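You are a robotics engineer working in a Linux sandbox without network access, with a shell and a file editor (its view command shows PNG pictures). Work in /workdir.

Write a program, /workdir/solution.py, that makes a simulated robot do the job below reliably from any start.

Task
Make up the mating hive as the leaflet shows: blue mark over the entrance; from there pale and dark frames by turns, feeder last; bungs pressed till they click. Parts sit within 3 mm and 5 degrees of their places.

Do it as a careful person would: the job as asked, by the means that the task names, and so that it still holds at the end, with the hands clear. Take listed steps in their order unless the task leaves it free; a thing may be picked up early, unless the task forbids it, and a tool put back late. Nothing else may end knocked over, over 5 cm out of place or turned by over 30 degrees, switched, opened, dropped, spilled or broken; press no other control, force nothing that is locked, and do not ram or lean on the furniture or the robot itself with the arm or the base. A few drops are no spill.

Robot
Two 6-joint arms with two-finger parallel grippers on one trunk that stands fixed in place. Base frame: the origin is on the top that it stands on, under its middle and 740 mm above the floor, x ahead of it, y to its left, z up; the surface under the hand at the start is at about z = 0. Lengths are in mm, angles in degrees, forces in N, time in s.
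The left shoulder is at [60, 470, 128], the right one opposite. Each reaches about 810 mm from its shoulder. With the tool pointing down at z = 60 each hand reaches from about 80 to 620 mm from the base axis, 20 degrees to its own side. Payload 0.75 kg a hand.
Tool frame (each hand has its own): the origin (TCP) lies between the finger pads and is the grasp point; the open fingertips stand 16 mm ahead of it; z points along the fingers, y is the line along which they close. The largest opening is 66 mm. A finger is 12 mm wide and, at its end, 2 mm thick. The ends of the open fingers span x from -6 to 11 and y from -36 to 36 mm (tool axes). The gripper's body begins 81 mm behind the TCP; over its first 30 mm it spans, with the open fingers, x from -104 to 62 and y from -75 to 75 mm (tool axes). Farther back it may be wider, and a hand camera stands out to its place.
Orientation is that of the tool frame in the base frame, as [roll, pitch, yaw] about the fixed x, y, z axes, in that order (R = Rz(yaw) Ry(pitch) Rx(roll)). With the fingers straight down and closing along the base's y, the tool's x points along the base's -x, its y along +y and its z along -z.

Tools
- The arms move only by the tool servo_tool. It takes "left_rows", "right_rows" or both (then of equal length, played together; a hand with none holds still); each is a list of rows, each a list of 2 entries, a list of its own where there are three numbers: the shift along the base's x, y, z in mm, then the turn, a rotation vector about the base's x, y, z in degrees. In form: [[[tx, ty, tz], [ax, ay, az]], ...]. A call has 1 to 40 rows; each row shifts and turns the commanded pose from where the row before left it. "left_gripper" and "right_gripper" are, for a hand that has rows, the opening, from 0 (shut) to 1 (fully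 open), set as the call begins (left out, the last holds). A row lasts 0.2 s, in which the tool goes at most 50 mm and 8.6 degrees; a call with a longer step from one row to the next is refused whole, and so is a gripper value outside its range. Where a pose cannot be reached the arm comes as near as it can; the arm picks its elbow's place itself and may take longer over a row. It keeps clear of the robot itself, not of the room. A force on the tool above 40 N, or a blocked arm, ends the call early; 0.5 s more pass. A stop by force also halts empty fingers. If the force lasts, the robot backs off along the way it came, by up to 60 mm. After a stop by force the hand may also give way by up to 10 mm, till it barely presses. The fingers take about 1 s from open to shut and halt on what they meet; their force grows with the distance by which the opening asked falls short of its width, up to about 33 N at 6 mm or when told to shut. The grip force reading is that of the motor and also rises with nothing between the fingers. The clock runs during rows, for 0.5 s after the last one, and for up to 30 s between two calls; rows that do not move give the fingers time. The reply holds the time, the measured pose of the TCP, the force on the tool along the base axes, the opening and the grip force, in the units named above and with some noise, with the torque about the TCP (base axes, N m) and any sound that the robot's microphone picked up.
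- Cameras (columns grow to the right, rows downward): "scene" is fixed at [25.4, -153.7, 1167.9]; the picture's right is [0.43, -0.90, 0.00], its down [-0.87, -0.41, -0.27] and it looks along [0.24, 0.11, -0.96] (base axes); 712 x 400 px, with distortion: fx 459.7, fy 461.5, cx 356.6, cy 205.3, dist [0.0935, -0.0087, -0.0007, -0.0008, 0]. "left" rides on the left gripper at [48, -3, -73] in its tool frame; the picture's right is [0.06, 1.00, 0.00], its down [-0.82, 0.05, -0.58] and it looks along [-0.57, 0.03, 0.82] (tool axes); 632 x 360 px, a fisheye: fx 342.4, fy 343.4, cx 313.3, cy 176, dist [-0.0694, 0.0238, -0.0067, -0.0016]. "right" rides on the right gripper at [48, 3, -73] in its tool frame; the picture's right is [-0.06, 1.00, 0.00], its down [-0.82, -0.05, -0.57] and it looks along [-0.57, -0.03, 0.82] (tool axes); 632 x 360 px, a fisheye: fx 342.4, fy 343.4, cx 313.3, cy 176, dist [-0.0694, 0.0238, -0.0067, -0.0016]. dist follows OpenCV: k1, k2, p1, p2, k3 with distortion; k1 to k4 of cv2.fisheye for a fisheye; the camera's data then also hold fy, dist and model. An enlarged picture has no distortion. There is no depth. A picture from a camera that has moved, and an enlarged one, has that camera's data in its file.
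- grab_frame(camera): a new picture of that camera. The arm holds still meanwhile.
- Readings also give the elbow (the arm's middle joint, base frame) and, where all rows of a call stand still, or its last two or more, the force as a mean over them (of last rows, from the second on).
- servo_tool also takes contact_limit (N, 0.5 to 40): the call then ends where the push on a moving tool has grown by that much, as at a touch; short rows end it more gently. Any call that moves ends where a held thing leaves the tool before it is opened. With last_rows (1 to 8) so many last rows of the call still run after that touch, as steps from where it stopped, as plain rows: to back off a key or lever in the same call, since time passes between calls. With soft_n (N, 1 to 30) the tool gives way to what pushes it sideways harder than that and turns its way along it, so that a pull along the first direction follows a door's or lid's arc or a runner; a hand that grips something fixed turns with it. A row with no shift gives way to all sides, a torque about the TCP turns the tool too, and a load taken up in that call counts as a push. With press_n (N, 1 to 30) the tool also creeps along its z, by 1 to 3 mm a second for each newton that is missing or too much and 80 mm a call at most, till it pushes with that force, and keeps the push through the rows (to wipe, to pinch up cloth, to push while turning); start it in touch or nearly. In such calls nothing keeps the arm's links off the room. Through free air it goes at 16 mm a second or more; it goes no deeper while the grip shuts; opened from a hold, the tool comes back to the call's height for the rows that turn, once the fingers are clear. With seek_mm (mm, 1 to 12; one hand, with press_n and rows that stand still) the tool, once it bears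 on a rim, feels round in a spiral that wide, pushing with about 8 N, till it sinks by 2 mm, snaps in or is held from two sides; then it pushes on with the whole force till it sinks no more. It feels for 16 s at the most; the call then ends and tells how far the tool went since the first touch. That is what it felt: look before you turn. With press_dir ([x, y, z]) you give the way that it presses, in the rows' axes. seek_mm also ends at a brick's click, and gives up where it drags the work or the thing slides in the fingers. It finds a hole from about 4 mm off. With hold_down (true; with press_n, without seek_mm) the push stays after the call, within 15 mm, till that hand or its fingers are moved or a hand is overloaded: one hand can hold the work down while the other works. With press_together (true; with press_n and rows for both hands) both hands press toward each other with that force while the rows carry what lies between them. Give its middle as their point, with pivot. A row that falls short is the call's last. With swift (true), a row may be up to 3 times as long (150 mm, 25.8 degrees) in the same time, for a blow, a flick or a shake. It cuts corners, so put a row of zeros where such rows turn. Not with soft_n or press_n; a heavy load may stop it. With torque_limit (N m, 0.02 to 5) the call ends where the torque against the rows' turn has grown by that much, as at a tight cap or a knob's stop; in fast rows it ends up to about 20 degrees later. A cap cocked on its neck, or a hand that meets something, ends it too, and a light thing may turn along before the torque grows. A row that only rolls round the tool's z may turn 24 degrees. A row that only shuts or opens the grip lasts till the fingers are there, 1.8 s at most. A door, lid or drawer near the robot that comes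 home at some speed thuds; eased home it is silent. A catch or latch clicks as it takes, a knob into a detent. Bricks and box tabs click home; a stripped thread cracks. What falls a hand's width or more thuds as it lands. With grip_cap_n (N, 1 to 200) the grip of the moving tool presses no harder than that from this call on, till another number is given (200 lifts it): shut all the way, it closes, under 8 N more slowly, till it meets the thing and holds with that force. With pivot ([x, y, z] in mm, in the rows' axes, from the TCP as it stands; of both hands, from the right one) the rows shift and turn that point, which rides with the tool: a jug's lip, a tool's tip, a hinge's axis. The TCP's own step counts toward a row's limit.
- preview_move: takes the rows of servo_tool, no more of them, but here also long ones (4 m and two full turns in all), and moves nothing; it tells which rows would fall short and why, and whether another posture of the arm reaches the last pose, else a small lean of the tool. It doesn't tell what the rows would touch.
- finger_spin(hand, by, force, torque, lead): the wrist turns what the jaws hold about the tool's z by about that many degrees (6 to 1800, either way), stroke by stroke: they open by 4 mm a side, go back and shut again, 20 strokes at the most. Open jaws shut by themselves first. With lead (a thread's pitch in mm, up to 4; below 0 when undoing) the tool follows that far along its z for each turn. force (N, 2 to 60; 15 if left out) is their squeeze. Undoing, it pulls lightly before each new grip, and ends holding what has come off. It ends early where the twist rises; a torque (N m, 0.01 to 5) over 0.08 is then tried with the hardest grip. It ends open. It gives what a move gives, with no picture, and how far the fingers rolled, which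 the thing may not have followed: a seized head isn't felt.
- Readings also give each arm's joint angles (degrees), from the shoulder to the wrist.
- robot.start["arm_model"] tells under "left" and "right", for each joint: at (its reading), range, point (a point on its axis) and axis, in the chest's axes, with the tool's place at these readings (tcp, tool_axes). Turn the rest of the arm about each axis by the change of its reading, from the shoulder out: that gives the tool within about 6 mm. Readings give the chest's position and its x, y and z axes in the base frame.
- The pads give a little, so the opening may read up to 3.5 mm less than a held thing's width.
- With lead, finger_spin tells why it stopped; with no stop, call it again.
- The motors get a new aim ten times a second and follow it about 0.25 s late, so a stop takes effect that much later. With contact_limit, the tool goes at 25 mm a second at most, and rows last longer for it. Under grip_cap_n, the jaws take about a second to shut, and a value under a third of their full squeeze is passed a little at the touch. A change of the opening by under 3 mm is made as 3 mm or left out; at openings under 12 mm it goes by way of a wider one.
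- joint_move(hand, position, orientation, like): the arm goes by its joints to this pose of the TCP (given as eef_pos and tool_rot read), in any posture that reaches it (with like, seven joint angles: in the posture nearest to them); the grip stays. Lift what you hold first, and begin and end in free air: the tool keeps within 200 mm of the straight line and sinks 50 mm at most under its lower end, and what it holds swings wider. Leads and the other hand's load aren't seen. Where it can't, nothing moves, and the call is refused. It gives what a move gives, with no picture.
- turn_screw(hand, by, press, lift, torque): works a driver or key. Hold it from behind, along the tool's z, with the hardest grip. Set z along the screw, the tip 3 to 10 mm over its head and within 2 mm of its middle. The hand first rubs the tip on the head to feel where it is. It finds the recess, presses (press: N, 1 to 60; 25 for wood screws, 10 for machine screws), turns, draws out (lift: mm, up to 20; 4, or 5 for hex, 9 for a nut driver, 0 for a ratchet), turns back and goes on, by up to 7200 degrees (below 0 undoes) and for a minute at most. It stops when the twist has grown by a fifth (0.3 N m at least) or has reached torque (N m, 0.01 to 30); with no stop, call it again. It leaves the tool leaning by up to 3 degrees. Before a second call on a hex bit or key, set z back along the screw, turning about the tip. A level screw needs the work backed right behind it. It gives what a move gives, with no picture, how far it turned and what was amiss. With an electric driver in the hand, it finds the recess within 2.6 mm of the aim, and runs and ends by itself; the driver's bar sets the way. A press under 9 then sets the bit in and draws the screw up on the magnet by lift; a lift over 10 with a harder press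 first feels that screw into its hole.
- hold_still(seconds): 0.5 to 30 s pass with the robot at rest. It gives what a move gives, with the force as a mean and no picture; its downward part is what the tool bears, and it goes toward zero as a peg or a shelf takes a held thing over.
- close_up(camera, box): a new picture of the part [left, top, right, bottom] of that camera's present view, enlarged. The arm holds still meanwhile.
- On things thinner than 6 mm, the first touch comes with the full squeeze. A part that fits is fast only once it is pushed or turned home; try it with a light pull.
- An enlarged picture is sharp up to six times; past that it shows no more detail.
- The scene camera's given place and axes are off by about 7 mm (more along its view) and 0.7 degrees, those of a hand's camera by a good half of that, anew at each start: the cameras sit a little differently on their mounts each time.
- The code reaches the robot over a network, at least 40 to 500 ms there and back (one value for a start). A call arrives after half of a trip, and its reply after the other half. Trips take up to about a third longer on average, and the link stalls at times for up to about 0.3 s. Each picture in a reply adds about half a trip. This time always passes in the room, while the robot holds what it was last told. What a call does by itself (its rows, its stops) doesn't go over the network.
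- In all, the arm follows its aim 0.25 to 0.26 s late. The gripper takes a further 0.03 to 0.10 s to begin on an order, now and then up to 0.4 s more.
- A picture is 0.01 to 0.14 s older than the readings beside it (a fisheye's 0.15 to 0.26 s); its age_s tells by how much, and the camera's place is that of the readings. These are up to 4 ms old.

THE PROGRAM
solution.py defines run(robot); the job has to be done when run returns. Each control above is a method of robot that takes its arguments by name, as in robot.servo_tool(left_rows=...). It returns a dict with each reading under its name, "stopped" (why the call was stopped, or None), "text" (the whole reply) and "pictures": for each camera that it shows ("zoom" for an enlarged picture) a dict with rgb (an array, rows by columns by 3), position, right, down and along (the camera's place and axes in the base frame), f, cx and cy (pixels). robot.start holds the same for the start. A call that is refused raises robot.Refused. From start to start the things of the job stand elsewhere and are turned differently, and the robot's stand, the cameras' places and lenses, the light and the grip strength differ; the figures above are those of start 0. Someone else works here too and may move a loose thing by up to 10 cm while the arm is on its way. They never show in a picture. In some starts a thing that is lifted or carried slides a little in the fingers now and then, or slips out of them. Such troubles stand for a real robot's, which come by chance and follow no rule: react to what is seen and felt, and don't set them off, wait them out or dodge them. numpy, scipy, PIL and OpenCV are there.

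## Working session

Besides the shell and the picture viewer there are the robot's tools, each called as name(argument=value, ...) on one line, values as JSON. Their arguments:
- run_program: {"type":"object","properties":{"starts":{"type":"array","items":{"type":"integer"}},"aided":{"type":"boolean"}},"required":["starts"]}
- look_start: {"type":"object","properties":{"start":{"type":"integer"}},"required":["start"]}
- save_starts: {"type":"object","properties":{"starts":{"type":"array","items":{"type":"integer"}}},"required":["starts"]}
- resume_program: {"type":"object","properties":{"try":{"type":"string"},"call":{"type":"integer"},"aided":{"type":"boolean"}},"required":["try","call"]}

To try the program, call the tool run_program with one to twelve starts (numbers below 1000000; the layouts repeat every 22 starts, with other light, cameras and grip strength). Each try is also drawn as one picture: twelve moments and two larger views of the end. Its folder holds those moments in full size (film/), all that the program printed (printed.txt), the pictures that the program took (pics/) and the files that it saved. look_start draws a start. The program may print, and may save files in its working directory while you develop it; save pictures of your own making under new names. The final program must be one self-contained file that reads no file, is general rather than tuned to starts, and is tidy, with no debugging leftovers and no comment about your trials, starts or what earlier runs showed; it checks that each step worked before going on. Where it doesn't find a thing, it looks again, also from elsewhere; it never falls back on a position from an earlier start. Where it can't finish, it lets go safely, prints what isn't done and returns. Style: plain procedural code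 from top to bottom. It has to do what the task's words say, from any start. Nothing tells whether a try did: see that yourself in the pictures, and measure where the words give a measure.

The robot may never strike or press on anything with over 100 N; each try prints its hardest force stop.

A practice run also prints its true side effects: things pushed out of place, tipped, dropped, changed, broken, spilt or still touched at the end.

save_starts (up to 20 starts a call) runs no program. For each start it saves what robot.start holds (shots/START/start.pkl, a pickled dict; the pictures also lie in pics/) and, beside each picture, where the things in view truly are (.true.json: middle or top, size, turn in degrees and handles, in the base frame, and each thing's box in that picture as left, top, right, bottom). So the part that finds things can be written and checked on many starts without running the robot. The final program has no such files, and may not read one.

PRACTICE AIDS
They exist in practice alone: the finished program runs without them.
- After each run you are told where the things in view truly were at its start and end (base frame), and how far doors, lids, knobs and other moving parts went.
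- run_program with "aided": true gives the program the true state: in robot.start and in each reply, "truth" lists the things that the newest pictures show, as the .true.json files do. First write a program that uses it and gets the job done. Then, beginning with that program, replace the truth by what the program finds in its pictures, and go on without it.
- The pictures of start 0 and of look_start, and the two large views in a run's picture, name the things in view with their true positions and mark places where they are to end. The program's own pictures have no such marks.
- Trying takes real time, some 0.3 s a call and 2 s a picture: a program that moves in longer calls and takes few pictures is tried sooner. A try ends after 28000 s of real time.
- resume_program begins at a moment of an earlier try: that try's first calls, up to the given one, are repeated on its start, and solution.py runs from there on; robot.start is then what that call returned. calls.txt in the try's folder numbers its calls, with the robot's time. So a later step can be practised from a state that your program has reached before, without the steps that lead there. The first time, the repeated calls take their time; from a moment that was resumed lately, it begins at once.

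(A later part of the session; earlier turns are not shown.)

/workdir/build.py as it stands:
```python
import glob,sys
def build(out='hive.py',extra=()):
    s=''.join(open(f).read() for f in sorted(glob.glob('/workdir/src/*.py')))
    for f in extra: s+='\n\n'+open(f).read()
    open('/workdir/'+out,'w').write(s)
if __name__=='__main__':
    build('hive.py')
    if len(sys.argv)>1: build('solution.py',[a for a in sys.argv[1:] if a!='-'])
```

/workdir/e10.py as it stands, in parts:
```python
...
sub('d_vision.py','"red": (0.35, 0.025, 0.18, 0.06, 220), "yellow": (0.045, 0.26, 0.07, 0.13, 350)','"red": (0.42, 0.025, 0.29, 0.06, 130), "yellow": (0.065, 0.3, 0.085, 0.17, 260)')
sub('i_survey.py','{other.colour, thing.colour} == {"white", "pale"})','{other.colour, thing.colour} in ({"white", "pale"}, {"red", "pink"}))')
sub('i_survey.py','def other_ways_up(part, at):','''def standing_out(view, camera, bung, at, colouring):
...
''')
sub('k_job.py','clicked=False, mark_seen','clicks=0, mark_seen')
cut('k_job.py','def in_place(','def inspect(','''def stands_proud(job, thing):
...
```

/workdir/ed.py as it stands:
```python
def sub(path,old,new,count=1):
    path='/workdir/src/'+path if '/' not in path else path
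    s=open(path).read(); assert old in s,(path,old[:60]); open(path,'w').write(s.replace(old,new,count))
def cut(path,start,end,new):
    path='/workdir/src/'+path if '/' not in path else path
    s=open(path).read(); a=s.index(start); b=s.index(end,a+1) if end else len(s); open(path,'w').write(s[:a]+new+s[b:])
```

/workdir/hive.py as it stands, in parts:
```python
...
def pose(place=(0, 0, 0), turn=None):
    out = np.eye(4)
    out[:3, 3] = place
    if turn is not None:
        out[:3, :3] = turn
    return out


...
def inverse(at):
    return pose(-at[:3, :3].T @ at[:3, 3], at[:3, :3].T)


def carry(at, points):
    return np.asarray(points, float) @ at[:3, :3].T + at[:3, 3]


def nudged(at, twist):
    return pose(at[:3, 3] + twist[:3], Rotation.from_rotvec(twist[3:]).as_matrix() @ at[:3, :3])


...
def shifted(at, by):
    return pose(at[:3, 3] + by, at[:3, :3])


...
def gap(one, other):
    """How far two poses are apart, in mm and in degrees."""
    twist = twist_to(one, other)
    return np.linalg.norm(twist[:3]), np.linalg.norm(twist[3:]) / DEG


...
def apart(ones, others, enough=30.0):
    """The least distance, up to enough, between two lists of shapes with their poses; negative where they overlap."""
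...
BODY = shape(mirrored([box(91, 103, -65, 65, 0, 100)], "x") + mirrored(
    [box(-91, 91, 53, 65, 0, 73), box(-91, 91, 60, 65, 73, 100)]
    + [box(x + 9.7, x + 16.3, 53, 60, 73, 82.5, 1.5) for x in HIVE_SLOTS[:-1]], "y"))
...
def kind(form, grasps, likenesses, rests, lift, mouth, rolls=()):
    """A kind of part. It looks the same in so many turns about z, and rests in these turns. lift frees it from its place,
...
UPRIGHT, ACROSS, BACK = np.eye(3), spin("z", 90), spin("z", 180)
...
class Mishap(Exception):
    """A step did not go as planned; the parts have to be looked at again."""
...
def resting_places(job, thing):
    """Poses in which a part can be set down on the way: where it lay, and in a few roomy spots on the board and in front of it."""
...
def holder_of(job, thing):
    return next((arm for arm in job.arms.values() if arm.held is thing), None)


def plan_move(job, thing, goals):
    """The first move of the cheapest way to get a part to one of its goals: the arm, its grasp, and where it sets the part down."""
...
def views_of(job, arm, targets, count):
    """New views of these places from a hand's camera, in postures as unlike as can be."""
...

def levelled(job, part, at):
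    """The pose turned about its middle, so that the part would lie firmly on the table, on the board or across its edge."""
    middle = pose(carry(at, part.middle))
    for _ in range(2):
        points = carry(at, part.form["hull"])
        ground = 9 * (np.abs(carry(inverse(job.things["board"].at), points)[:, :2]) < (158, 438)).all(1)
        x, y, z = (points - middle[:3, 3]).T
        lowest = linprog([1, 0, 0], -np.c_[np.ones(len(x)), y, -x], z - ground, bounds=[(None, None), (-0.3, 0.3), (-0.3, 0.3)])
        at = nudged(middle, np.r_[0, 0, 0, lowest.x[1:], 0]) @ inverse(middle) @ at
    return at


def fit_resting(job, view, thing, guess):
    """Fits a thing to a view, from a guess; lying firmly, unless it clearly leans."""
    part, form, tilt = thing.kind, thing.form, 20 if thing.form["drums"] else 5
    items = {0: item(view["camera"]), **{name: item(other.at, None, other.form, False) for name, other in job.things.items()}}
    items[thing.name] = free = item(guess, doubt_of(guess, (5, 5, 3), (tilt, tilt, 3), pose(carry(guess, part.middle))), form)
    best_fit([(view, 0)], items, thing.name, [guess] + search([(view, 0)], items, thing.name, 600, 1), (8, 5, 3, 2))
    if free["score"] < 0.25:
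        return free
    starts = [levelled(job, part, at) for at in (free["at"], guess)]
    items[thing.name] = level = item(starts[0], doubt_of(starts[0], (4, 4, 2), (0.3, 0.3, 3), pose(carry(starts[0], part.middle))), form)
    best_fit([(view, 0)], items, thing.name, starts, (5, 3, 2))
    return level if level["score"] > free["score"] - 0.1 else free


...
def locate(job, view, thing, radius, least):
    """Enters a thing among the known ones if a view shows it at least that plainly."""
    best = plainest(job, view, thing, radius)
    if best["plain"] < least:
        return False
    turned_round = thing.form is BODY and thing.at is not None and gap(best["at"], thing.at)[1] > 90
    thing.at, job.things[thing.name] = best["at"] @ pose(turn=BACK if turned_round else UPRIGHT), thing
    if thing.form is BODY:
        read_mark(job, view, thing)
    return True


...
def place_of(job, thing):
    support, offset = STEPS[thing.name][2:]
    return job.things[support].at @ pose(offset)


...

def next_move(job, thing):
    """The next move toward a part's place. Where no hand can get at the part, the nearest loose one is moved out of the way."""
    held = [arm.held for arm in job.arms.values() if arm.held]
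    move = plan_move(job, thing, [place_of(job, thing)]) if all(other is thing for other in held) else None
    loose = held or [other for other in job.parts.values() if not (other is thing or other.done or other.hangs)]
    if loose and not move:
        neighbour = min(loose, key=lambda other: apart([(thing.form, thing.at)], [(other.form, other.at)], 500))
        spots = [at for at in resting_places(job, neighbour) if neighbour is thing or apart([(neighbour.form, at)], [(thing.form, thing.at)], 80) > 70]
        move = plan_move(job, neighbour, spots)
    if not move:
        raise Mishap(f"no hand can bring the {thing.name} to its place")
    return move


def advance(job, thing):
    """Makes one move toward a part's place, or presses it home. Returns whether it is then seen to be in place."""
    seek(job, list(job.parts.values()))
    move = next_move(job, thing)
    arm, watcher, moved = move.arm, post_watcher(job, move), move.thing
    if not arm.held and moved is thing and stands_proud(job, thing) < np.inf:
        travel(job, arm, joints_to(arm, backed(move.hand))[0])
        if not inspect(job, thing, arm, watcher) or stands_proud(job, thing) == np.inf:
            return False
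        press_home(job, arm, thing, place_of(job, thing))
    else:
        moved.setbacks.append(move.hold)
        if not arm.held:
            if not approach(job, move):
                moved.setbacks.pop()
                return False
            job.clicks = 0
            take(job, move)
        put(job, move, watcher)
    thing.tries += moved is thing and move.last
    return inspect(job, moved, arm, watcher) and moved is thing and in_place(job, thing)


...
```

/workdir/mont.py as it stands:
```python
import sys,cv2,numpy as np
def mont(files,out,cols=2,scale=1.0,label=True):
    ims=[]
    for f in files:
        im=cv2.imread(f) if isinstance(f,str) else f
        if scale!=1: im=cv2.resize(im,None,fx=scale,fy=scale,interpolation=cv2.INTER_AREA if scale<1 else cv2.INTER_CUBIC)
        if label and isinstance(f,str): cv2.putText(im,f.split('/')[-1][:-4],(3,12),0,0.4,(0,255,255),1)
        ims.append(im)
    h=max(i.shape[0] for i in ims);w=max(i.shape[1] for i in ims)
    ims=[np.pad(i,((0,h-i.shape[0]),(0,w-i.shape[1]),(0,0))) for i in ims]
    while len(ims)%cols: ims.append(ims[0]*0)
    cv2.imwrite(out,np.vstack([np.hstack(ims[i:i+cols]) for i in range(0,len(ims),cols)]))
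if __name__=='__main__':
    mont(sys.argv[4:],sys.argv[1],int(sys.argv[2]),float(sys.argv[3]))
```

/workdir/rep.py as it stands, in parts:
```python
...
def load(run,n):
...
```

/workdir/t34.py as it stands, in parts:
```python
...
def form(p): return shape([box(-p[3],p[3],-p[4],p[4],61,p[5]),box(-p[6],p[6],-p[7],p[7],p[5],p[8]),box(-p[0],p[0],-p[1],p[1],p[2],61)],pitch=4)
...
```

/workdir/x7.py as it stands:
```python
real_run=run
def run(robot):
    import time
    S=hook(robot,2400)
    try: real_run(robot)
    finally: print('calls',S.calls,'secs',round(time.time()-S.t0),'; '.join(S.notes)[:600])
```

```bash
cd /workdir; cat > e11.py <<'EOF'
from ed import *
cut('i_survey.py','def levelled(job, part, at):','def fit_resting(','''def ground_under(job, points, margin):
    """The height of the table or, for points at least the margin within its edge, of the board."""
    return 9 * (np.abs(carry(inverse(job.things["board"].at), points)[:, :2]) < (160 - margin, 440 - margin)).all(1)


def levelled(job, part, at):
    """The pose turned about its middle, so that the part would lie firmly on the table, on the board or across its edge."""
    middle = pose(carry(at, part.middle))
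    for _ in range(2):
        points = carry(at, part.form["hull"])
        x, y, z = (points - middle[:3, 3]).T
        lowest = linprog([1, 0, 0], -np.c_[np.ones(len(x)), y, -x], z - ground_under(job, points, 2), bounds=[(None, None), (-0.3, 0.3), (-0.3, 0.3)])
        at = nudged(middle, np.r_[0, 0, 0, lowest.x[1:], 0]) @ inverse(middle) @ at
    return at


def above_ground(job, view, part, at):
    """The pose drawn toward the camera, which can hardly tell distances, until the part isn't sunk into the table or the board."""
    toward = view["camera"][:3, 3] - carry(at, part.middle)
    points = carry(at, part.form["hull"])
    sunk = (ground_under(job, points, 5) - points[:, 2]).max()
    return shifted(at, toward / toward[2] * max(sunk - 1, 0))


''')
sub('i_survey.py','''    turned_round = thing.form is BODY and thing.at is not None and gap(best["at"], thing.at)[1] > 90
    thing.at, job.things[thing.name] = best["at"] @ pose(turn=BACK if turned_round else UPRIGHT), thing
''','''    turned_round = thing.form is BODY and thing.at is not None and gap(best["at"], thing.at)[1] > 90
    thing.at = above_ground(job, view, thing.kind, best["at"]) @ pose(turn=BACK if turned_round else UPRIGHT)
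    job.things[thing.name] = thing
''')
cut('k_job.py','def next_move(job, thing):','def advance(','''def in_the_way(job, thing):
    """The loose part that keeps the hands from bringing this one to its place, if there is one."""
    loose = [other for other in job.parts.values() if not (other is thing or other.done or other.hangs)]
    cleared = SimpleNamespace(**dict(vars(job), things=dict(job.things)))
    for other in sorted(loose, key=lambda other: apart([(thing.form, thing.at)], [(other.form, other.at)], 500))[:3]:
        del cleared.things[other.name]
        if plan_move(cleared, thing, [place_of(job, thing)]):
            return other
    return None


def next_move(job, thing):
    """The next move toward a part's place; failing that, one that frees a hand or clears the way."""
    held = next((arm.held for arm in job.arms.values() if arm.held), None)
    move = plan_move(job, thing, [place_of(job, thing)]) if held is None or held is thing else None
    other = None if move else held or in_the_way(job, thing)
    if other:
        spots = [at for at in resting_places(job, other) if other is thing or apart([(other.form, at)], [(thing.form, thing.at)], 80) > 70]
        move = plan_move(job, other, spots)
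    return move


def look_closer(job, thing):
    """Finds a part anew from a hand's camera."""
    for arm in job.arms.values():
        for view in () if arm.held else views_of(job, arm, [carry(thing.at, thing.kind.middle)], 2):
            if locate(job, view, thing, 130, 0.27):
                return


''')
sub('k_job.py','''    move = next_move(job, thing)
    arm, watcher''','''    move = next_move(job, thing)
    if not move:
        if not holder_of(job, thing):
            look_closer(job, thing)
        raise Mishap(f"no hand can bring the {thing.name} to its place")
    arm, watcher''')
EOF
PYTHONPATH=/workdir python3 e11.py; python3 build.py; python3 undef.py hive.py | grep -v "unused local"
cat > t48.py <<'EOF'
from rep import *
import sys
np.set_printoptions(suppress=True,precision=2)
job,views,thing,st=load('031_start40',6); print(locate(job,views[0],thing,np.inf,.3),carry(thing.at,thing.kind.middle),thing.at[2,:3]); at=thing.at
job,_,th,st=load('031_start40',33); th.at=at
import time; t=time.time(); m=next_move(job,th); print(time.time()-t, m and (m.thing.name,m.arm.hand,m.last,m.width))
job,_,th,st=load('031_start40',33)
t=time.time(); m=next_move(job,th); print(time.time()-t, m and (m.thing.name,m.arm.hand,m.last,m.width))
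EOF
timeout 300 python3 t48.py
```

```text
unused globals ['run']
True [200.18 193.94  13.26] [ 0.   -0.14  0.99]
0.15958333015441895 ('entrance block', 'left', True, np.int64(12))
5.9892308712005615 None
```

```bash
cd /workdir; python3 build.py devhook.py x7.py
```

```text
(no output)
```

run_program(starts=[62,36,29,32])

```text
start 62: the program ran to its end; ended at 1050 s after 552 calls; force stops 0; side effects: none; picture: runs/032_start62/film.png
truly, at the start (base frame, mm): entrance block middle [212.0, 194.0, 15.0], turned -145.0 degrees; hive body middle [405.0, 125.0, 59.0], turned -90.0 degrees; pale wax frame middle [417.0, -225.0, 56.0], turned -90.0 degrees; dark comb frame middle [249.0, -225.0, 56.0], turned -90.0 degrees; pale wax frame middle [291.0, -225.0, 56.0], turned -90.0 degrees; dark comb frame middle [333.0, -225.0, 56.0], turned -90.0 degrees; pale wax frame middle [501.0, -225.0, 56.0], turned -90.0 degrees; dark comb frame middle [459.0, -225.0, 56.0], turned -90.0 degrees; frame feeder middle [375.0, -225.0, 56.0], turned -90.0 degrees; hive inner cover middle [397.0, 375.0, 22.0], turned -30.0 degrees; hive roof middle [450.0, -429.0, 32.0], turned 16.0 degrees; feed bung middle [102.0, 335.0, 11.0], turned 24.0 degrees; queen cell bung middle [199.0, 284.0, 12.0], turned -84.0 degrees; hive floor middle [374.0, -50.0, 28.0], turned -90.0 degrees; hive work board middle [375.0, -50.0, 40.0], turned -90.0 degrees; hive leaflet middle [665.0, -38.0, 133.0], turned -88.0 degrees
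truly, at the end (base frame, mm): entrance block middle [293.0, -49.0, 28.0], turned 90.0 degrees; hive body middle [391.0, -50.0, 86.0], turned -90.0 degrees; hive inner cover middle [390.0, -50.0, 147.0], turned -90.0 degrees; hive roof middle [391.0, -51.0, 167.0], turned -90.0 degrees; feed bung middle [452.0, -50.0, 147.0], turned -96.0 degrees
calls 552 secs 1070 entrance block x2; pale frame 2: the pale frame 2 has slid in the fingers; pale frame 2 x2; yellow bung x3; red bung x2

start 36: the program ran to its end; ended at 1244 s after 604 calls; force stops 0; side effects: none; picture: runs/032_start36/film.png
truly, at the start (base frame, mm): entrance block middle [231.0, 144.0, 16.0], turned 73.0 degrees; hive body middle [405.0, 125.0, 59.0], turned -90.0 degrees; pale wax frame middle [417.0, -225.0, 56.0], turned -90.0 degrees; dark comb frame middle [249.0, -225.0, 56.0], turned -90.0 degrees; pale wax frame middle [291.0, -225.0, 56.0], turned -90.0 degrees; dark comb frame middle [333.0, -225.0, 56.0], turned -90.0 degrees; pale wax frame middle [501.0, -225.0, 56.0], turned -90.0 degrees; dark comb frame middle [459.0, -225.0, 56.0], turned -90.0 degrees; frame feeder middle [375.0, -225.0, 56.0], turned -90.0 degrees; hive inner cover middle [470.0, 311.0, 27.0], turned 5.0 degrees; hive roof middle [405.0, -405.0, 32.0], turned -90.0 degrees; feed bung middle [203.0, 394.0, 12.0], turned 110.0 degrees; queen cell bung middle [153.0, 286.0, 11.0], turned 47.0 degrees; hive floor middle [374.0, -50.0, 28.0], turned -90.0 degrees; hive work board middle [375.0, -50.0, 40.0], turned -90.0 degrees; hive leaflet middle [663.0, -89.0, 133.0], turned -93.0 degrees
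truly, at the end (base frame, mm): entrance block middle [294.0, -52.0, 28.0], turned -90.0 degrees; hive body middle [391.0, -51.0, 86.0], turned -90.0 degrees; hive inner cover middle [392.0, -52.0, 147.0], turned -91.0 degrees; hive roof middle [392.0, -52.0, 167.0], turned 89.0 degrees; feed bung middle [453.0, -52.0, 148.0], turned -100.0 degrees
calls 604 secs 1254 entrance block: the left arm can't reach along its line; entrance block x2; body x2; inner cover: the left arm was stopped; inner cover x2; yellow bung x2; red bung x2

start 29: the program ran to its end; ended at 1270 s after 610 calls; force stops 0; side effects: none; picture: runs/032_start29/film.png
truly, at the start (base frame, mm): entrance block middle [218.0, 217.0, 16.0], turned 64.0 degrees; hive body middle [439.0, 213.0, 59.0], turned 94.0 degrees; pale wax frame middle [417.0, -175.0, 56.0], turned -90.0 degrees; dark comb frame middle [249.0, -175.0, 56.0], turned -90.0 degrees; pale wax frame middle [291.0, -175.0, 56.0], turned -90.0 degrees; dark comb frame middle [333.0, -175.0, 56.0], turned -90.0 degrees; pale wax frame middle [501.0, -175.0, 56.0], turned -90.0 degrees; dark comb frame middle [459.0, -175.0, 56.0], turned -90.0 degrees; frame feeder middle [375.0, -175.0, 56.0], turned -90.0 degrees; hive inner cover middle [417.0, 401.0, 27.0], turned -115.0 degrees; hive roof middle [372.0, -391.0, 32.0], turned -43.0 degrees; feed bung middle [257.0, 437.0, 20.0], turned -84.0 degrees; queen cell bung middle [179.0, 393.0, 11.0], turned 90.0 degrees; hive floor middle [374.0, 0.0, 28.0], turned -90.0 degrees
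truly, at the end (base frame, mm): entrance block middle [294.0, 0.0, 28.0], turned 90.0 degrees; hive body middle [390.0, 0.0, 86.0], turned -90.0 degrees; hive inner cover middle [390.0, 0.0, 147.0], turned -90.0 degrees; hive roof middle [390.0, 0.0, 167.0], turned 89.0 degrees; feed bung middle [452.0, 0.0, 148.0], turned -24.0 degrees; queen cell bung middle [350.0, 0.0, 147.0], turned -151.0 degrees
calls 610 secs 1283 feeder x2; dark frame 3: the right arm was stopped; dark frame 3 x2; yellow bung x2; red bung x3

start 32: the program ran to its end; ended at 1046 s after 477 calls; force stops 0; side effects: none; picture: runs/032_start32/film.png
truly, at the start (base frame, mm): entrance block middle [196.0, 163.0, 16.0], turned -113.0 degrees; hive body middle [374.0, 136.0, 59.0], turned 95.0 degrees; pale wax frame middle [367.0, -225.0, 56.0], turned -90.0 degrees; dark comb frame middle [199.0, -225.0, 56.0], turned -90.0 degrees; pale wax frame middle [241.0, -225.0, 56.0], turned -90.0 degrees; dark comb frame middle [283.0, -225.0, 56.0], turned -90.0 degrees; pale wax frame middle [451.0, -225.0, 56.0], turned -90.0 degrees; dark comb frame middle [409.0, -225.0, 56.0], turned -90.0 degrees; frame feeder middle [325.0, -225.0, 56.0], turned -90.0 degrees; hive inner cover middle [416.0, 360.0, 23.0], turned -33.0 degrees; hive roof middle [410.0, -438.0, 32.0], turned 176.0 degrees; feed bung middle [182.0, 424.0, 11.0], turned 53.0 degrees; queen cell bung middle [85.0, 284.0, 11.0], turned 28.0 degrees; hive floor middle [324.0, -50.0, 28.0], turned -90.0 degrees; hive work board middle [325.0, -50.0, 40.0], turned -90.0 degrees; hive leaflet middle [611.0, -26.0, 133.0], turned -93.0 degrees
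truly, at the end (base frame, mm): entrance block middle [244.0, -48.0, 28.0], turned -90.0 degrees; hive body middle [340.0, -49.0, 86.0], turned -90.0 degrees; hive inner cover middle [340.0, -49.0, 147.0], turned -91.0 degrees; hive roof middle [340.0, -49.0, 167.0], turned -90.0 degrees; feed bung middle [402.0, -50.0, 148.0], turned -135.0 degrees; queen cell bung middle [300.0, -48.0, 148.0], turned -154.0 degrees
calls 477 secs 1050 yellow bung x2; red bung x2
```

```bash
cd /workdir; for s in 62 36 29 32; do echo == $s; grep -E "DONE|MISHAP|STOP|SOUND|False|none" runs/032_start$s/log.txt | cut -c1-170; done
```

```text
== 62
[ 183 c73] DONE entrance block 2 [-0.6  0.4  0. ] [-0.  -0.  -0.2]
[ 227 c102] DONE body 1 [-0.3 -0.3 -0.2] [ 0.1 -0.1 -0.1]
[ 303 c151] DONE feeder 1 [ 0.1 -0.2 -0.1] [ 0.  -0.1  0.7]
[ 388 c198] DONE dark frame 1 1 [-0.7  0.5 -0.2] [ 0.1  0.1 -0. ]
[ 450 c232] DONE dark frame 2 1 [ 0.  -0.4  0. ] [ 0.   0.1 -0. ]
[ 530 c282] DONE dark frame 3 1 [0.7 0.1 0. ] [ 0.1 -0.   0.1]
[ 585 c315] DONE pale frame 1 1 [-0.8 -0.1 -0.2] [-0.   0.   0.1]
[ 615 c329] MISHAP the pale frame 2 has slid in the fingers @ ['advance', 'put', 'line_up']
[ 655 c352] DONE pale frame 2 2 [ 0.1 -0.5 -0.1] [0.  0.2 0. ]
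[ 725 c395] DONE pale frame 3 1 [-0.3  0.  -0.2] [-0.  -0.1  0.2]
[ 778 c423] DONE inner cover 1 [-0.3  0.2  0.1] [ 0.1 -0.1  0.1]
[ 854 c456]    SOUND snap
[ 864 c461] DONE yellow bung 3 [ 0.  -0.2  0.2] [-1.8 -1.1 -0. ]
[ 978 c508]    SOUND snap
[ 988 c513] DONE red bung 2 [0.3 0.5 0. ] [ 1.5 -1.   0.4]
[1062 c550] DONE roof 1 [ 0.4 -1.2  0.5] [-0.4 -0.1  0. ]
== 36
[ 207 c83] MISHAP the left arm can't reach along its line @ ['advance', 'put', 'let_go', 'glide']
[ 256 c116] DONE entrance block 2 [-0.8 -0.5  0. ] [-0. -0. -0.]
[ 315 c152] DONE body 2 [-0.7  0.  -0.1] [-0.   0.1  0.1]
[ 381 c187] DONE feeder 1 [ 0.6 -0.1 -0.1] [ 0.  -0.1  0.3]
[ 458 c223] DONE dark frame 1 1 [-0.5 -0.4 -0.2] [ 0.   0.2 -0.3]
[ 529 c255] DONE dark frame 2 1 [-0.6 -0.4  0.1] [ 0.   0.1 -0.3]
[ 630 c309] DONE dark frame 3 1 [-0.1 -0.9 -0. ] [ 0.  -0.1 -0.3]
[ 692 c339] DONE pale frame 1 1 [-0.1 -0.2 -0.1] [-0.   0.  -0.1]
[ 759 c374] DONE pale frame 2 1 [-0.3 -0.6 -0.2] [ 0.  -0.  -0.1]
[ 817 c405] DONE pale frame 3 1 [ 0.3  0.4 -0.1] [-0.  -0.2  0.3]
[ 840 c418]    STOPPED stopped in row 10 (left hand): the held thing left the tool; the commanded pose is now the measured one | t: 876.0 left_eef_pos: [407.1, 221.3, 145
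[ 840 c418] MISHAP the left arm was stopped @ ['advance', 'put', 'travel', 'drive', 'send']
[ 917 c464] DONE inner cover 2 [-0.3  0.5  0.2] [ 0.  -0.1 -0.1]
[1026 c510]    SOUND snap
[1037 c515] DONE yellow bung 2 [-0.1 -0.2 -0.5] [-0.   0.8  0.4]
[1172 c566]    SOUND snap
[1185 c571] DONE red bung 2 [-0.3  0.1  0.6] [ 1.6 -1.1  0.3]
[1246 c602] DONE roof 1 [ 0.4 -1.3  0.2] [-0.6 -0.2  0.1]
== 29
[ 162 c63] DONE entrance block 1 [-0.1 -0.3 -0. ] [-0.  -0.   0.1]
[ 232 c99] DONE body 1 [ 0.5 -0.2 -0.1] [ 0.   0.  -0.1]
[ 416 c199] DONE feeder 2 [ 0.2 -0.4 -0.3] [ 0.1 -0.1 -0.6]
[ 490 c230] DONE dark frame 1 1 [-0.1  0.4 -0.1] [ 0.   0.1 -0.6]
[ 547 c261] DONE dark frame 2 1 [ 0.1  0.8 -0.1] [ 0.   0.1 -0.4]
[ 565 c275]    STOPPED stopped in row 8 (right hand): the held thing left the tool; the commanded pose is now the measured one | t: 593.7 left_eef_pos: [469.9, 212.6, 267
[ 565 c275] MISHAP the right arm was stopped @ ['advance', 'take', 'glide', 'drive', 'send']
[ 671 c328] DONE dark frame 3 2 [-0.3  0.1 -0.1] [ 0.1 -0.  -0.5]
[ 742 c363] DONE pale frame 1 1 [ 0.2  0.1 -0.2] [-0.   0.1 -0. ]
[ 812 c401] DONE pale frame 2 1 [-0.4  0.6 -0.2] [-0.  -0.   0.1]
[ 874 c434] DONE pale frame 3 1 [ 0.5  0.6 -0.3] [-0.  -0.   0.3]
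[ 923 c461] DONE inner cover 1 [-0.6 -0.2  0.3] [0.  0.1 0.1]
[1040 c510]    SOUND snap
[1051 c515] DONE yellow bung 2 [-0.2 -0.3 -0.5] [ 0.2  1.5 -0.1]
[1186 c565]    SOUND snap
[1198 c570] DONE red bung 3 [0.  0.6 0.3] [ 3.3 -0.1  0.3]
[1276 c608] DONE roof 1 [-0.1  0.1  0.4] [-0.3 -0.1 -0.2]
== 32
[ 158 c58] DONE entrance block 1 [-0.1  0.4  0.1] [-0.  0. -0.]
[ 216 c87] DONE body 1 [-0.7  0.  -0.1] [ 0.1  0.  -0. ]
[ 269 c115] DONE feeder 1 [-0.5 -0.1 -0.2] [ 0.  -0.  -0.1]
[ 368 c169] DONE dark frame 1 1 [-0.2 -0.  -0.1] [ 0.   0.1 -0.2]
[ 433 c200] DONE dark frame 2 1 [-0.  -0.8 -0.1] [ 0.  -0.  -0.3]
[ 488 c230] DONE dark frame 3 1 [ 0.4  0.2 -0.1] [-0.   0.   0.3]
[ 568 c270] DONE pale frame 1 1 [-1.1 -0.3 -0.2] [ 0.  -0.1  0.3]
[ 625 c299] DONE pale frame 2 1 [-0.4 -0.4 -0.1] [ 0.   0.2 -0.4]
[ 680 c327] DONE pale frame 3 1 [-0.1 -0.5 -0.1] [ 0.  -0.   0.1]
[ 735 c350] DONE inner cover 1 [-0.2  0.5  0.3] [ 0.  -0.  -0.2]
[ 851 c395]    SOUND snap
[ 862 c400] DONE yellow bung 2 [-0.2  0.   0. ] [ 1.2 -0.8  0. ]
[ 967 c442]    SOUND snap
[ 979 c447] DONE red bung 2 [-0.5 -0.   0.3] [ 2.1  1.3 -0.1]
[1042 c475] DONE roof 1 [ 0.  -0.6  0.4] [-0.4 -0.1  0.3]
```

```bash
cd /workdir; sed -n '/CHECKPOINT entrance/,/DONE body/p' runs/032_start36/log.txt | cut -c1-230; echo; sed -n '/CHECKPOINT feeder/,/DONE feeder/p' runs/032_start29/log.txt | cut -c1-260
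```

```text
[ 120 c40] CHECKPOINT entrance block call 40
[ 121 c40] PLAN19 entrance block left  w 12 tip [-1. -0.  6.] roll 15 lean 15>0@-3 camtop goal [290.7 -44.9  21.4]
[ 129 c44]   look20 l:243/0.69 d2.0/0.2
[ 130 c44]   locate21 l entrance block 130 True plain 0.62 123/0.66 mid[227.7 148.2  16.8] up[ 0. -0.  1.] yaw163 d[-0.1 -0.4  1.3] 
[ 136 c50]    width 10.8 of 12
[ 154 c56]   look22 l:124/0.70 d0.5/0.1 r:522/0.56 d2.1/0.2 | entrance block 164/0.68 at[291.4 -46.4  43.1] d[-0.  -1.5  0.6][-0.2  1.1  0. ]
[ 169 c64]    unsettled [ 0.8 -0.1  3.5] 0.2
[ 178 c68]    lower 0.8,-0.1,24.5 -1,0.6,16.1 0.1,-2.6,14.9 0.2,-1.2,7.4 0.3,-1.3,7.4 0.3,-1.3,7.4 [-0.8 -0.2 -0. ] F [2.7, -8.3, 14.8] w 10.8
[ 184 c71]   look23 l:131/0.72 d0.6/0.0 r:540/0.53 d1.4/0.1 | entrance block 176/0.70 at[291.3 -47.6  43.9] d[-0.5 -1.2  0.8][-7.6 -0.4  0. ]
[ 201 c80]    lower 0.1,0.4,23 -0,0.1,13.3 0.2,0.2,7.3 0.4,-2,4.5 -0,0.6,3.7 -0.5,1.1,-0 [0.4 0.  0.1] F [1.5, -2.2, 12.3] w 10.8
[ 207 c83] MISHAP the left arm can't reach along its line @ ['advance', 'put', 'let_go', 'glide']
[ 209 c86] PLAN24 entrance block right  w 12 tip [0. 0. 4.] roll -0 lean 0>0@-3 camtop goal [290.7 -44.9  21.4]
[ 217 c90]   look25 r:271/0.65 d0.6/0.1
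[ 219 c90]   locate26 r entrance block 130 True plain 0.98 116/0.90 mid[291.1 -46.9  29.9] up[ 0. -0.  1.] yaw0 d[ 0.2 -1.3  1. ] 
[ 236 c104]   look27 r:159/0.60 d0.6/0.1 l:461/0.61 d2.7/0.2 | entrance block 137/0.65 at[290.9 -41.   43.5] d[-0.5  2.5 -1.6][ 2.3 -0.5  0. ]
[ 249 c111]    lower -0.2,-0.1,22 -0.1,-0.7,13.1 -0.2,-0.1,7.5 -0.6,-0.2,1.8 -0.7,-0.3,-0.3 -0.7,-0.2,-0.3 [-0.   0.4  0.1] F [-0.4, -2.1, 11.1] w 10.8
[ 256 c116]   look28 r:314/0.65 d0.7/0.1 l:635/0.64 d0.6/0.1 | entrance block 216/0.78 at[289.6 -44.2  22.5] d[-0.3  0.9  1.4][ 0.2 -0.4 -0.1]
[ 256 c116]   look29 r:316/0.65 d0.2/0.0 l:635/0.64 d0.2/0.0 | entrance block 215/0.78 at[289.9 -45.4  21.4] d[-0.8 -0.5  0. ][-0. -0. -0.]
[ 256 c116] DONE entrance block 2 [-0.8 -0.5  0. ] [-0. -0. -0.]
[ 256 c116] CHECKPOINT body call 116
[ 256 c116] PLAN30 body left  w 5 tip [ 3. 62. 81.] roll -0 lean 15>15@-0 camtop goal [387.2 -45.2  36.1]
[ 262 c119]   look31 l:227/0.63 d0.3/0.1
[ 264 c119]   locate32 l body 130 True plain 0.31 324/0.48 mid[436.8 102.   58.9] up[ 0. -0.  1.] yaw-180 d[ 35.  -27.3  -0.1] mark
[ 264 c119] PLAN33 body left  w 5 tip [ 3. 63. 81.] roll -0 lean 15>15@-0 camtop goal [387.2 -45.2  36.1]
[ 266 c121]   look34 l:211/0.74 d0.2/0.1
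[ 268 c121]   locate35 l body 130 True plain 0.58 363/0.50 mid[436.9 102.6  59.4] up[-0.  0.  1.] yaw0 d[0.1 0.6 0.5] mark
[ 276 c129]    width 4.6 of 5
[ 288 c135]   look36 l:283/0.52 d0.8/0.1 r:799/0.57 d0.5/0.1 | body 729/0.54 at[386.4 -41.1  49.7] d[ 0.3  2.5 -1.9][1.1 0.  0. ]
[ 307 c147]    lower 0,-0.2,16.7 0.6,-0.4,11.9 -0.3,0.2,4.7 0.4,-0.5,3.9 -0.7,0.1,-0 [ 0.1  0.2 -0.1] F [-2.8, 4.9, -3.1] w 4.6
[ 314 c152]   look37 l:552/0.59 d0.6/0.1 r:791/0.61 d0.3/0.0 | body 892/0.60 at[386.4 -45.2  35.9] d[ 0.2 -0.1 -0.2][-0.1 -0.1  0.2]
[ 315 c152]   look38 l:553/0.59 d0.0/0.0 r:791/0.61 d0.1/0.0 | body 891/0.60 at[386.5 -45.2  35.9] d[-0.7  0.  -0.1][-0.   0.1  0.1]
[ 315 c152] DONE body 2 [-0.7  0.  -0.1] [-0.   0.1  0.1]

[ 232 c99] CHECKPOINT feeder call 99
[ 232 c99] PLAN31 feeder right  w 31.6 tip [ 3. -0. 75.] roll 0 lean 35>35@-0 camtop goal [466.    5.4  48.3]
[ 239 c102]   look32 r:202/0.67 d0.7/0.1
[ 240 c102]   locate33 r feeder 130 True plain 0.79 133/0.74 mid[ 372.4 -169.5   56.9] up[0. 0. 1.] yaw-0 d[ 0.3 -0.   0.9] 
[ 246 c107]    width 31.0 of 31.6
[ 260 c112]   look34 r:424/0.70 d5.7/0.3 l:909/0.66 d1.3/0.2 | feeder 233/0.65 at[457.5   3.5 142.8] d[-6.4 -0.9 -3. ][-0.6  0.7 -0.2]
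[ 263 c114]    OFF right [ 0.  -0.9  4.1  0.2 -2.8  0.9]
[ 271 c117]    OFF right [ 0.2  1.8 -3.6  0.3  2.1 -1.1]
[ 274 c119]   look35 r:291/0.71 d1.7/1.3 l:761/0.59 d0.7/0.1 | feeder 188/0.42 at[468.5   5.2  77.9] d[ 2.9 -4.  -4.9][-2.3 -0.8 -0.6]
[ 289 c127]    unsettled [-0.5 -1.1  1.9] 0.3
[ 302 c134]    lower -0.5,-1.1,33.9 1.6,0.8,29.4 0.9,1,21.3 -0.1,1.4,17.2 -0.1,0.1,15.2 -0.9,-0.3,4.1 -1,0.7,1.2 -1.5,0.6,-3.1 [ 0.2  0.3 -0.3] F [1.4, 1.2, 2.2] w 31.0
[ 312 c141]   look36 r:546/0.64 d3.0/0.9 l:801/0.66 d0.6/0.1 | feeder 215/0.70 at[468.8   6.9  47.9] d[2.6 1.4 1.7][ 0.2 -0.6  1.5]
[ 313 c141]   look37 r:546/0.64 d0.2/0.1 l:805/0.66 d0.1/0.0 | feeder 220/0.68 at[468.4   6.4  48.1] d[ 2.3  0.9 -0.2][ 0.  -0.   0.8]
[ 313 c141] PLAN38 feeder right  w 31.6 tip [-4.  0. 75.] roll 0 lean 45>45@-0 camunder goal [466.    5.4  48.3]
[ 319 c143]   look39 r:218/0.65 d1.4/0.1
[ 320 c143]   locate40 r feeder 130 True plain 0.57 112/0.70 mid[468.5   6.3  91.3] up[-0. -0.  1.] yaw-179 d[ 0.2 -0.  -0.3] 
[ 337 c155]   look41 r:122/0.67 d0.7/0.0 l:906/0.64 d0.3/0.1 | feeder 280/0.65 at[465.8   6.5 146.2] d[ 0.1 -0.4  0.9][-0.3 -0.1  0.2]
[ 343 c158]   look42 r:197/0.61 d0.7/0.1 l:676/0.68 d0.2/0.0 | feeder 233/0.63 at[465.3   8.2  76.8] d[ 1.1 -0.4 -0.7][ 0.2 -0.6  0.2]
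[ 361 c170]    lower 0.3,-0.5,31.4 -0.2,0.7,28.1 1.3,0.3,26.3 -0.2,-0.8,17.5 -0.7,1.2,16.9 -0.7,1.2,16.9 [ 0.5 -0.2 -0.3] F [0.8, 1.1, 1.4] w 31.0
[ 366 c173]   look43 r:189/0.62 d0.2/0.1 l:714/0.66 d0.2/0.0 | feeder 237/0.61 at[465.7   5.4  79.4] d[-0.4  0.3  0.1][ 0.2 -0.  -0. ]
[ 375 c178]    lower -0.5,0.3,32.6 1.2,0.3,30.7 -0.5,0.1,23.5 -0.6,-0.4,19.8 -0.3,1.1,16.9 -0.3,1.1,16.9 [ 0.4 -0.3 -0.2] F [0.5, 0.9, 2.3] w 31.0
[ 380 c181]   look44 r:180/0.65 d0.5/0.0 l:714/0.65 d0.1/0.0 | feeder 223/0.59 at[467.8   5.9  81. ] d[ 0.8 -0.5  0.1][-0.1  0.2 -0.1]
[ 397 c190]    lower -0.3,0.4,30.3 -0.4,-0.4,27.2 1.9,-1.4,22.6 -0.9,0.1,12.4 -1.3,-0.3,8.9 -0.1,-0.9,4.1 2.5,0.3,-0.3 2.8,0.5,-0.5 [ 0.1 -0.6 -0.4] F [0.4, 1.1, 8.5] w 31.0
[ 415 c199]   look45 r:331/0.66 d0.4/0.1 l:769/0.69 d0.4/0.0 | feeder 221/0.70 at[467.4   5.   48. ] d[ 0.1  0.4 -0.9][ 0.1 -0.3 -0.2]
[ 416 c199]   look46 r:332/0.66 d0.0/0.0 l:769/0.68 d0.0/0.0 | feeder 222/0.69 at[466.2   5.   48. ] d[ 0.2 -0.4 -0.3][ 0.1 -0.1 -0.6]
[ 416 c199] DONE feeder 2 [ 0.2 -0.4 -0.3] [ 0.1 -0.1 -0.6]
```

View /workdir/runs/032_start36/film.png

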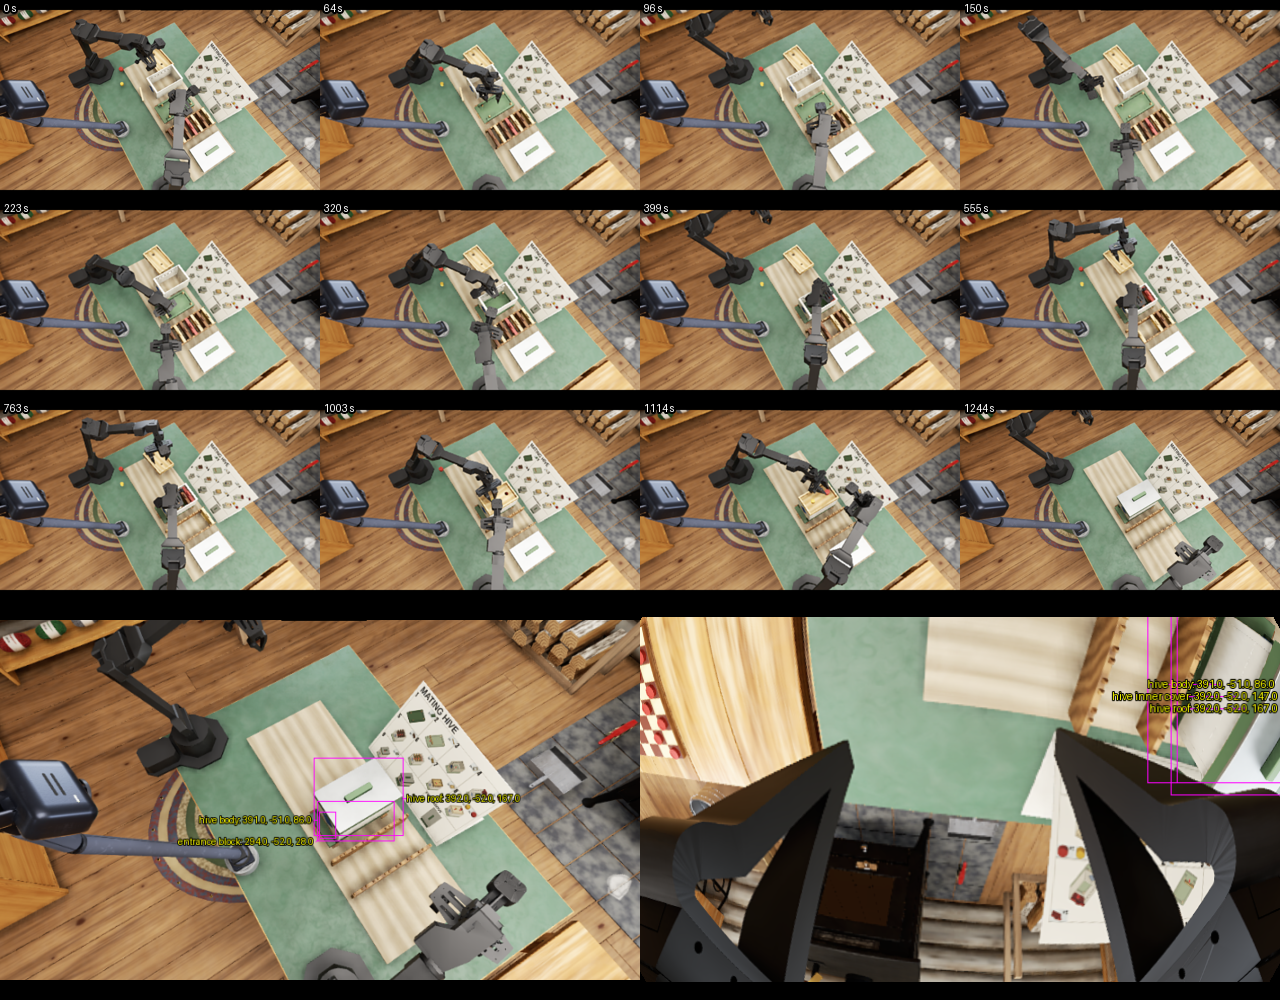

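```bash
cd /workdir; d=runs/032_start29; python3 mont.py v/a.png 2 1 $d/ov034_0.jpg $d/ov034_1.jpg $d/ov035_0.jpg $d/ov035_1.jpg; cat t41.py; python3 t41.py 032_start29 107 128
```

```text
import pickle,sys,glob
from hive import *
np.set_printoptions(suppress=True,linewidth=200,precision=2)
def drives(run):
    f=open(glob.glob(f'runs/{run}*')[0]+'/drives.pkl','rb'); out=[]
    for _ in range(100000):
        try: out.append(pickle.load(f))
        except EOFError: return out
if __name__=='__main__':
    D=drives(sys.argv[1]); a,b=map(int,sys.argv[2:4])
    F=np.array([d['F'] for d in D if d['by'][0]=='settle' or 'settle' in d['by']]); print('settle forces',len(F),np.percentile(np.maximum(np.hypot(F[:,0],F[:,1]),F[:,2]),[50,90,99,100]))
    for d in D:
        if a<=d['c']<=b: print(d['c'],d['hand'][0],d['by'][0][:7].ljust(7),'want',d['path'][-1]-d['q0'],'got',d['q1']-d['q0'],'lead',d['o1']-d['q1'])
settle forces 124 [ 6.86 12.03 14.   14.5 ]
107 r advance want [ -0.26  -7.26 -11.08   8.91  14.5  -14.4 ] got [ -0.5   -7.06 -11.06   9.21  14.35 -14.31] lead [ 0.01 -2.02 -0.8  -0.1   0.08 -0.3 ]
108 r advance want [ -0.45   1.36 -34.57   5.29  28.76 -17.6 ] got [ -0.44   1.42 -34.3    5.26  28.35 -17.4 ] lead [-0.05 -0.3  -1.07 -0.02  0.46 -0.48]
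109 r advance want [  2.32  47.79 -50.42  -1.18   3.92   0.6 ] got [  2.43  48.03 -51.05  -1.28   4.71   0.71] lead [ 0.14 -0.53 -0.39 -0.4  -0.4   0.19]
112 r line_up want [-0.56  0.9  -1.86  0.03 -0.64 -0.95] got [-0.58  2.21 -4.19 -0.13 -0.19 -1.81] lead [-0.09 -1.8   1.82 -0.24 -1.12  0.37]
113 r line_up want [ 0.02 -1.32  2.33  0.16 -0.45  0.86] got [ 0.05 -2.21  6.44  0.37 -3.24  1.72] lead [-0.12 -1.25 -3.88 -0.18  1.76 -0.64]
114 r line_up want [-0.03  0.9  -4.11 -0.22  2.79 -0.85] got [-0.28 -0.03 -1.52 -0.23  2.39 -0.62] lead [ 0.14 -0.61 -1.24 -0.4   0.15 -0.05]
115 r line_up want [ 0.26  0.93 -2.59  0.01  0.4  -0.24] got [ 0.37  1.3  -3.06 -0.21  0.73 -0.09] lead [ 0.05 -1.16 -0.25 -0.18 -0.26 -0.15]
116 r advance want [  0.    -8.31  28.02  -0.97 -17.42   9.55] got [  0.22  -6.56  24.41  -0.69 -15.36   8.48] lead [-0.17 -3.18  0.55 -0.69 -0.86  0.6 ]
119 r line_up want [-0.68 -3.65  6.01  1.53 -4.34  1.26] got [-0.72 -3.38  5.78  1.47 -4.36  1.19] lead [-0.06 -3.1   0.05 -0.24 -0.43  0.47]
120 r line_up want [ 0.03 -0.27  0.23  0.06  0.02  0.08] got [-0.02 -0.21  0.57  0.   -0.37  0.15] lead [-0.01 -3.12 -0.33 -0.19 -0.03  0.37]
121 r line_up want [ 0.06 -0.07 -0.34  0.05  0.4  -0.08] got [ 0.02 -0.34  2.15 -0.09 -1.3   0.77] lead [ 0.1  -2.83 -0.81 -0.06  0.34 -0.36]
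122 r line_up want [ 0.03  0.28 -2.49  0.15  1.69 -0.84] got [ 0.06 -0.18 -2.01  0.31  1.74 -0.98] lead [ 0.08 -1.61 -0.79 -0.25 -0.04 -0.06]
123 r line_up want [-0.02  0.45 -0.48 -0.16 -0.05  0.13] got [-0.01  0.02 -0.53 -0.29 -0.29  0.13] lead [ 0.06 -1.27 -0.65 -0.5  -0.19  0.4 ]
124 r line_up want [-0.02  0.43  0.05  0.13  0.24  0.01] got [-0.01  0.05  0.19  0.08 -0.14  0.4 ] lead [ 0.06 -0.97 -0.4  -0.17  0.35  0.  ]
125 r line_up want [-0.01  0.38 -0.14  0.05  0.38 -0.39] got [ 0.04 -0.02 -0.01 -0.12  0.37 -0.05] lead [ 0.01 -0.65 -0.78 -0.02  0.28 -0.43]
126 r line_up want [-0.05  0.41 -0.13  0.16  0.01 -0.35] got [-0.12  0.24 -0.26  0.41  0.35 -0.79] lead [ 0.01 -0.56 -0.62 -0.29 -0.07  0.09]
127 r put     want [ 0.09  0.1   1.27 -0.42 -1.28  0.99] got [ 0.04  0.33  0.46 -0.5  -0.96  1.11] lead [ 0.15 -0.81  0.44 -0.45 -0.56  0.27]
128 r put     want [ 0.1  -0.43  2.2  -0.14 -1.33  0.53] got [ 0.15  0.02  1.51 -0.43 -1.18  0.86] lead [ 0.05 -3.33  0.32 -0.24 -0.39  0.07]
```

View /workdir/v/a.png

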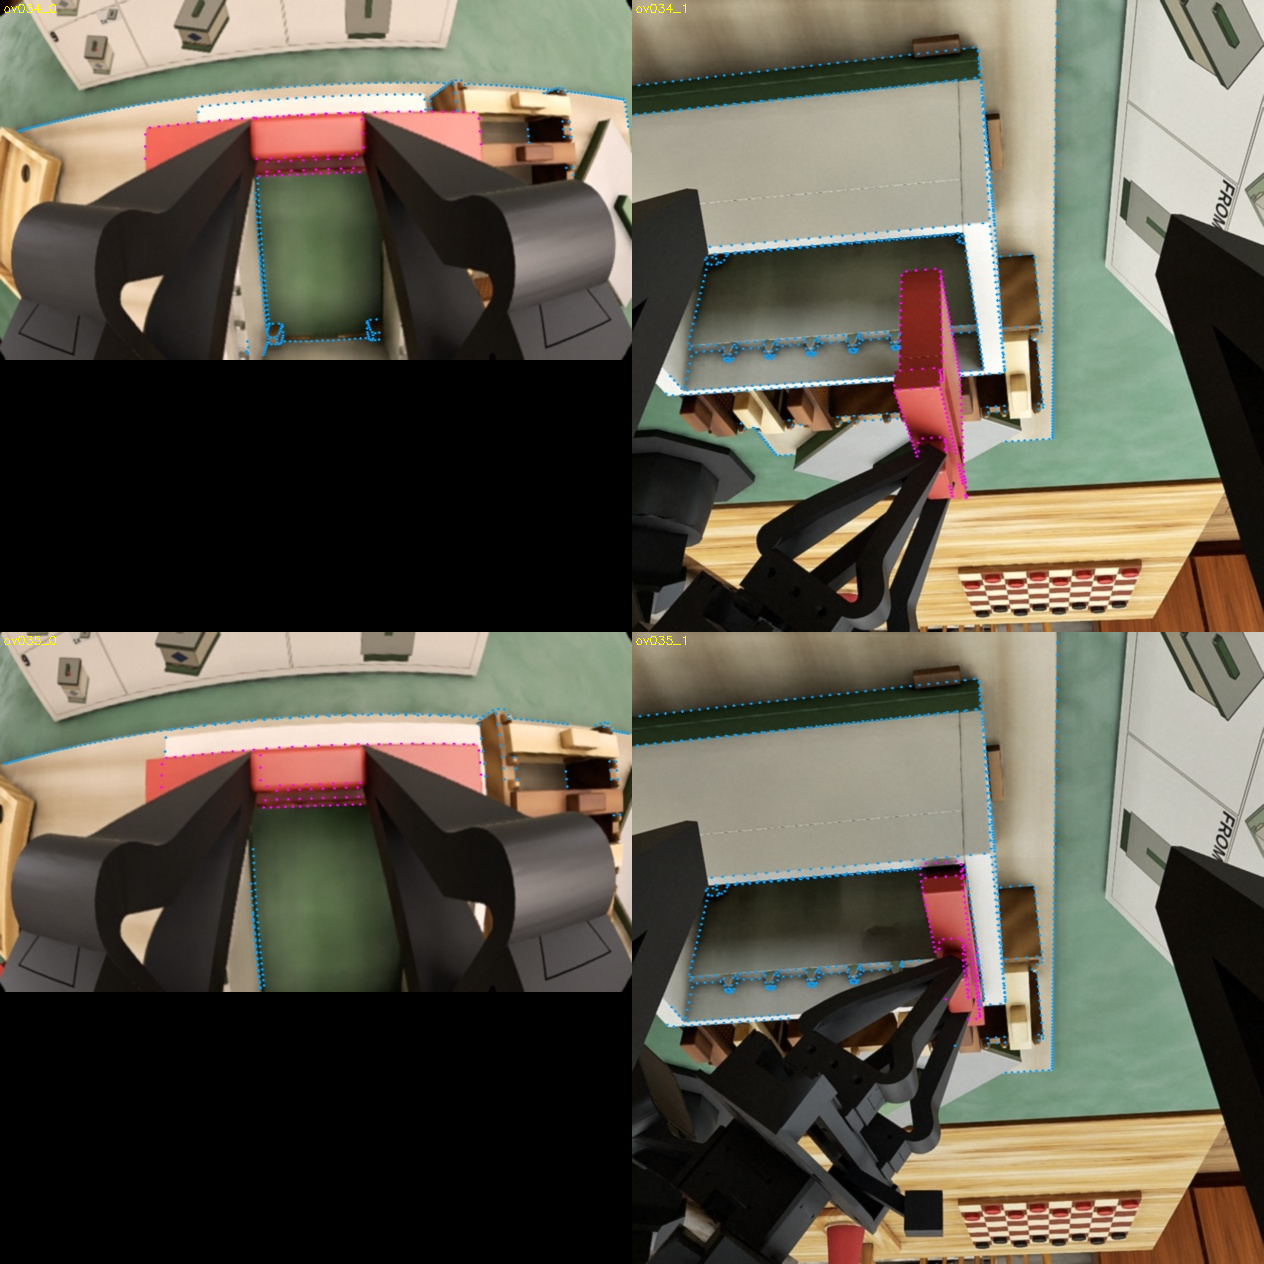

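```bash
cd /workdir; sed -i 's/hook(robot,2400)/hook(robot,4000)/' x7.py; python3 build.py devhook.py x7.py
```

```text
(no output)
```

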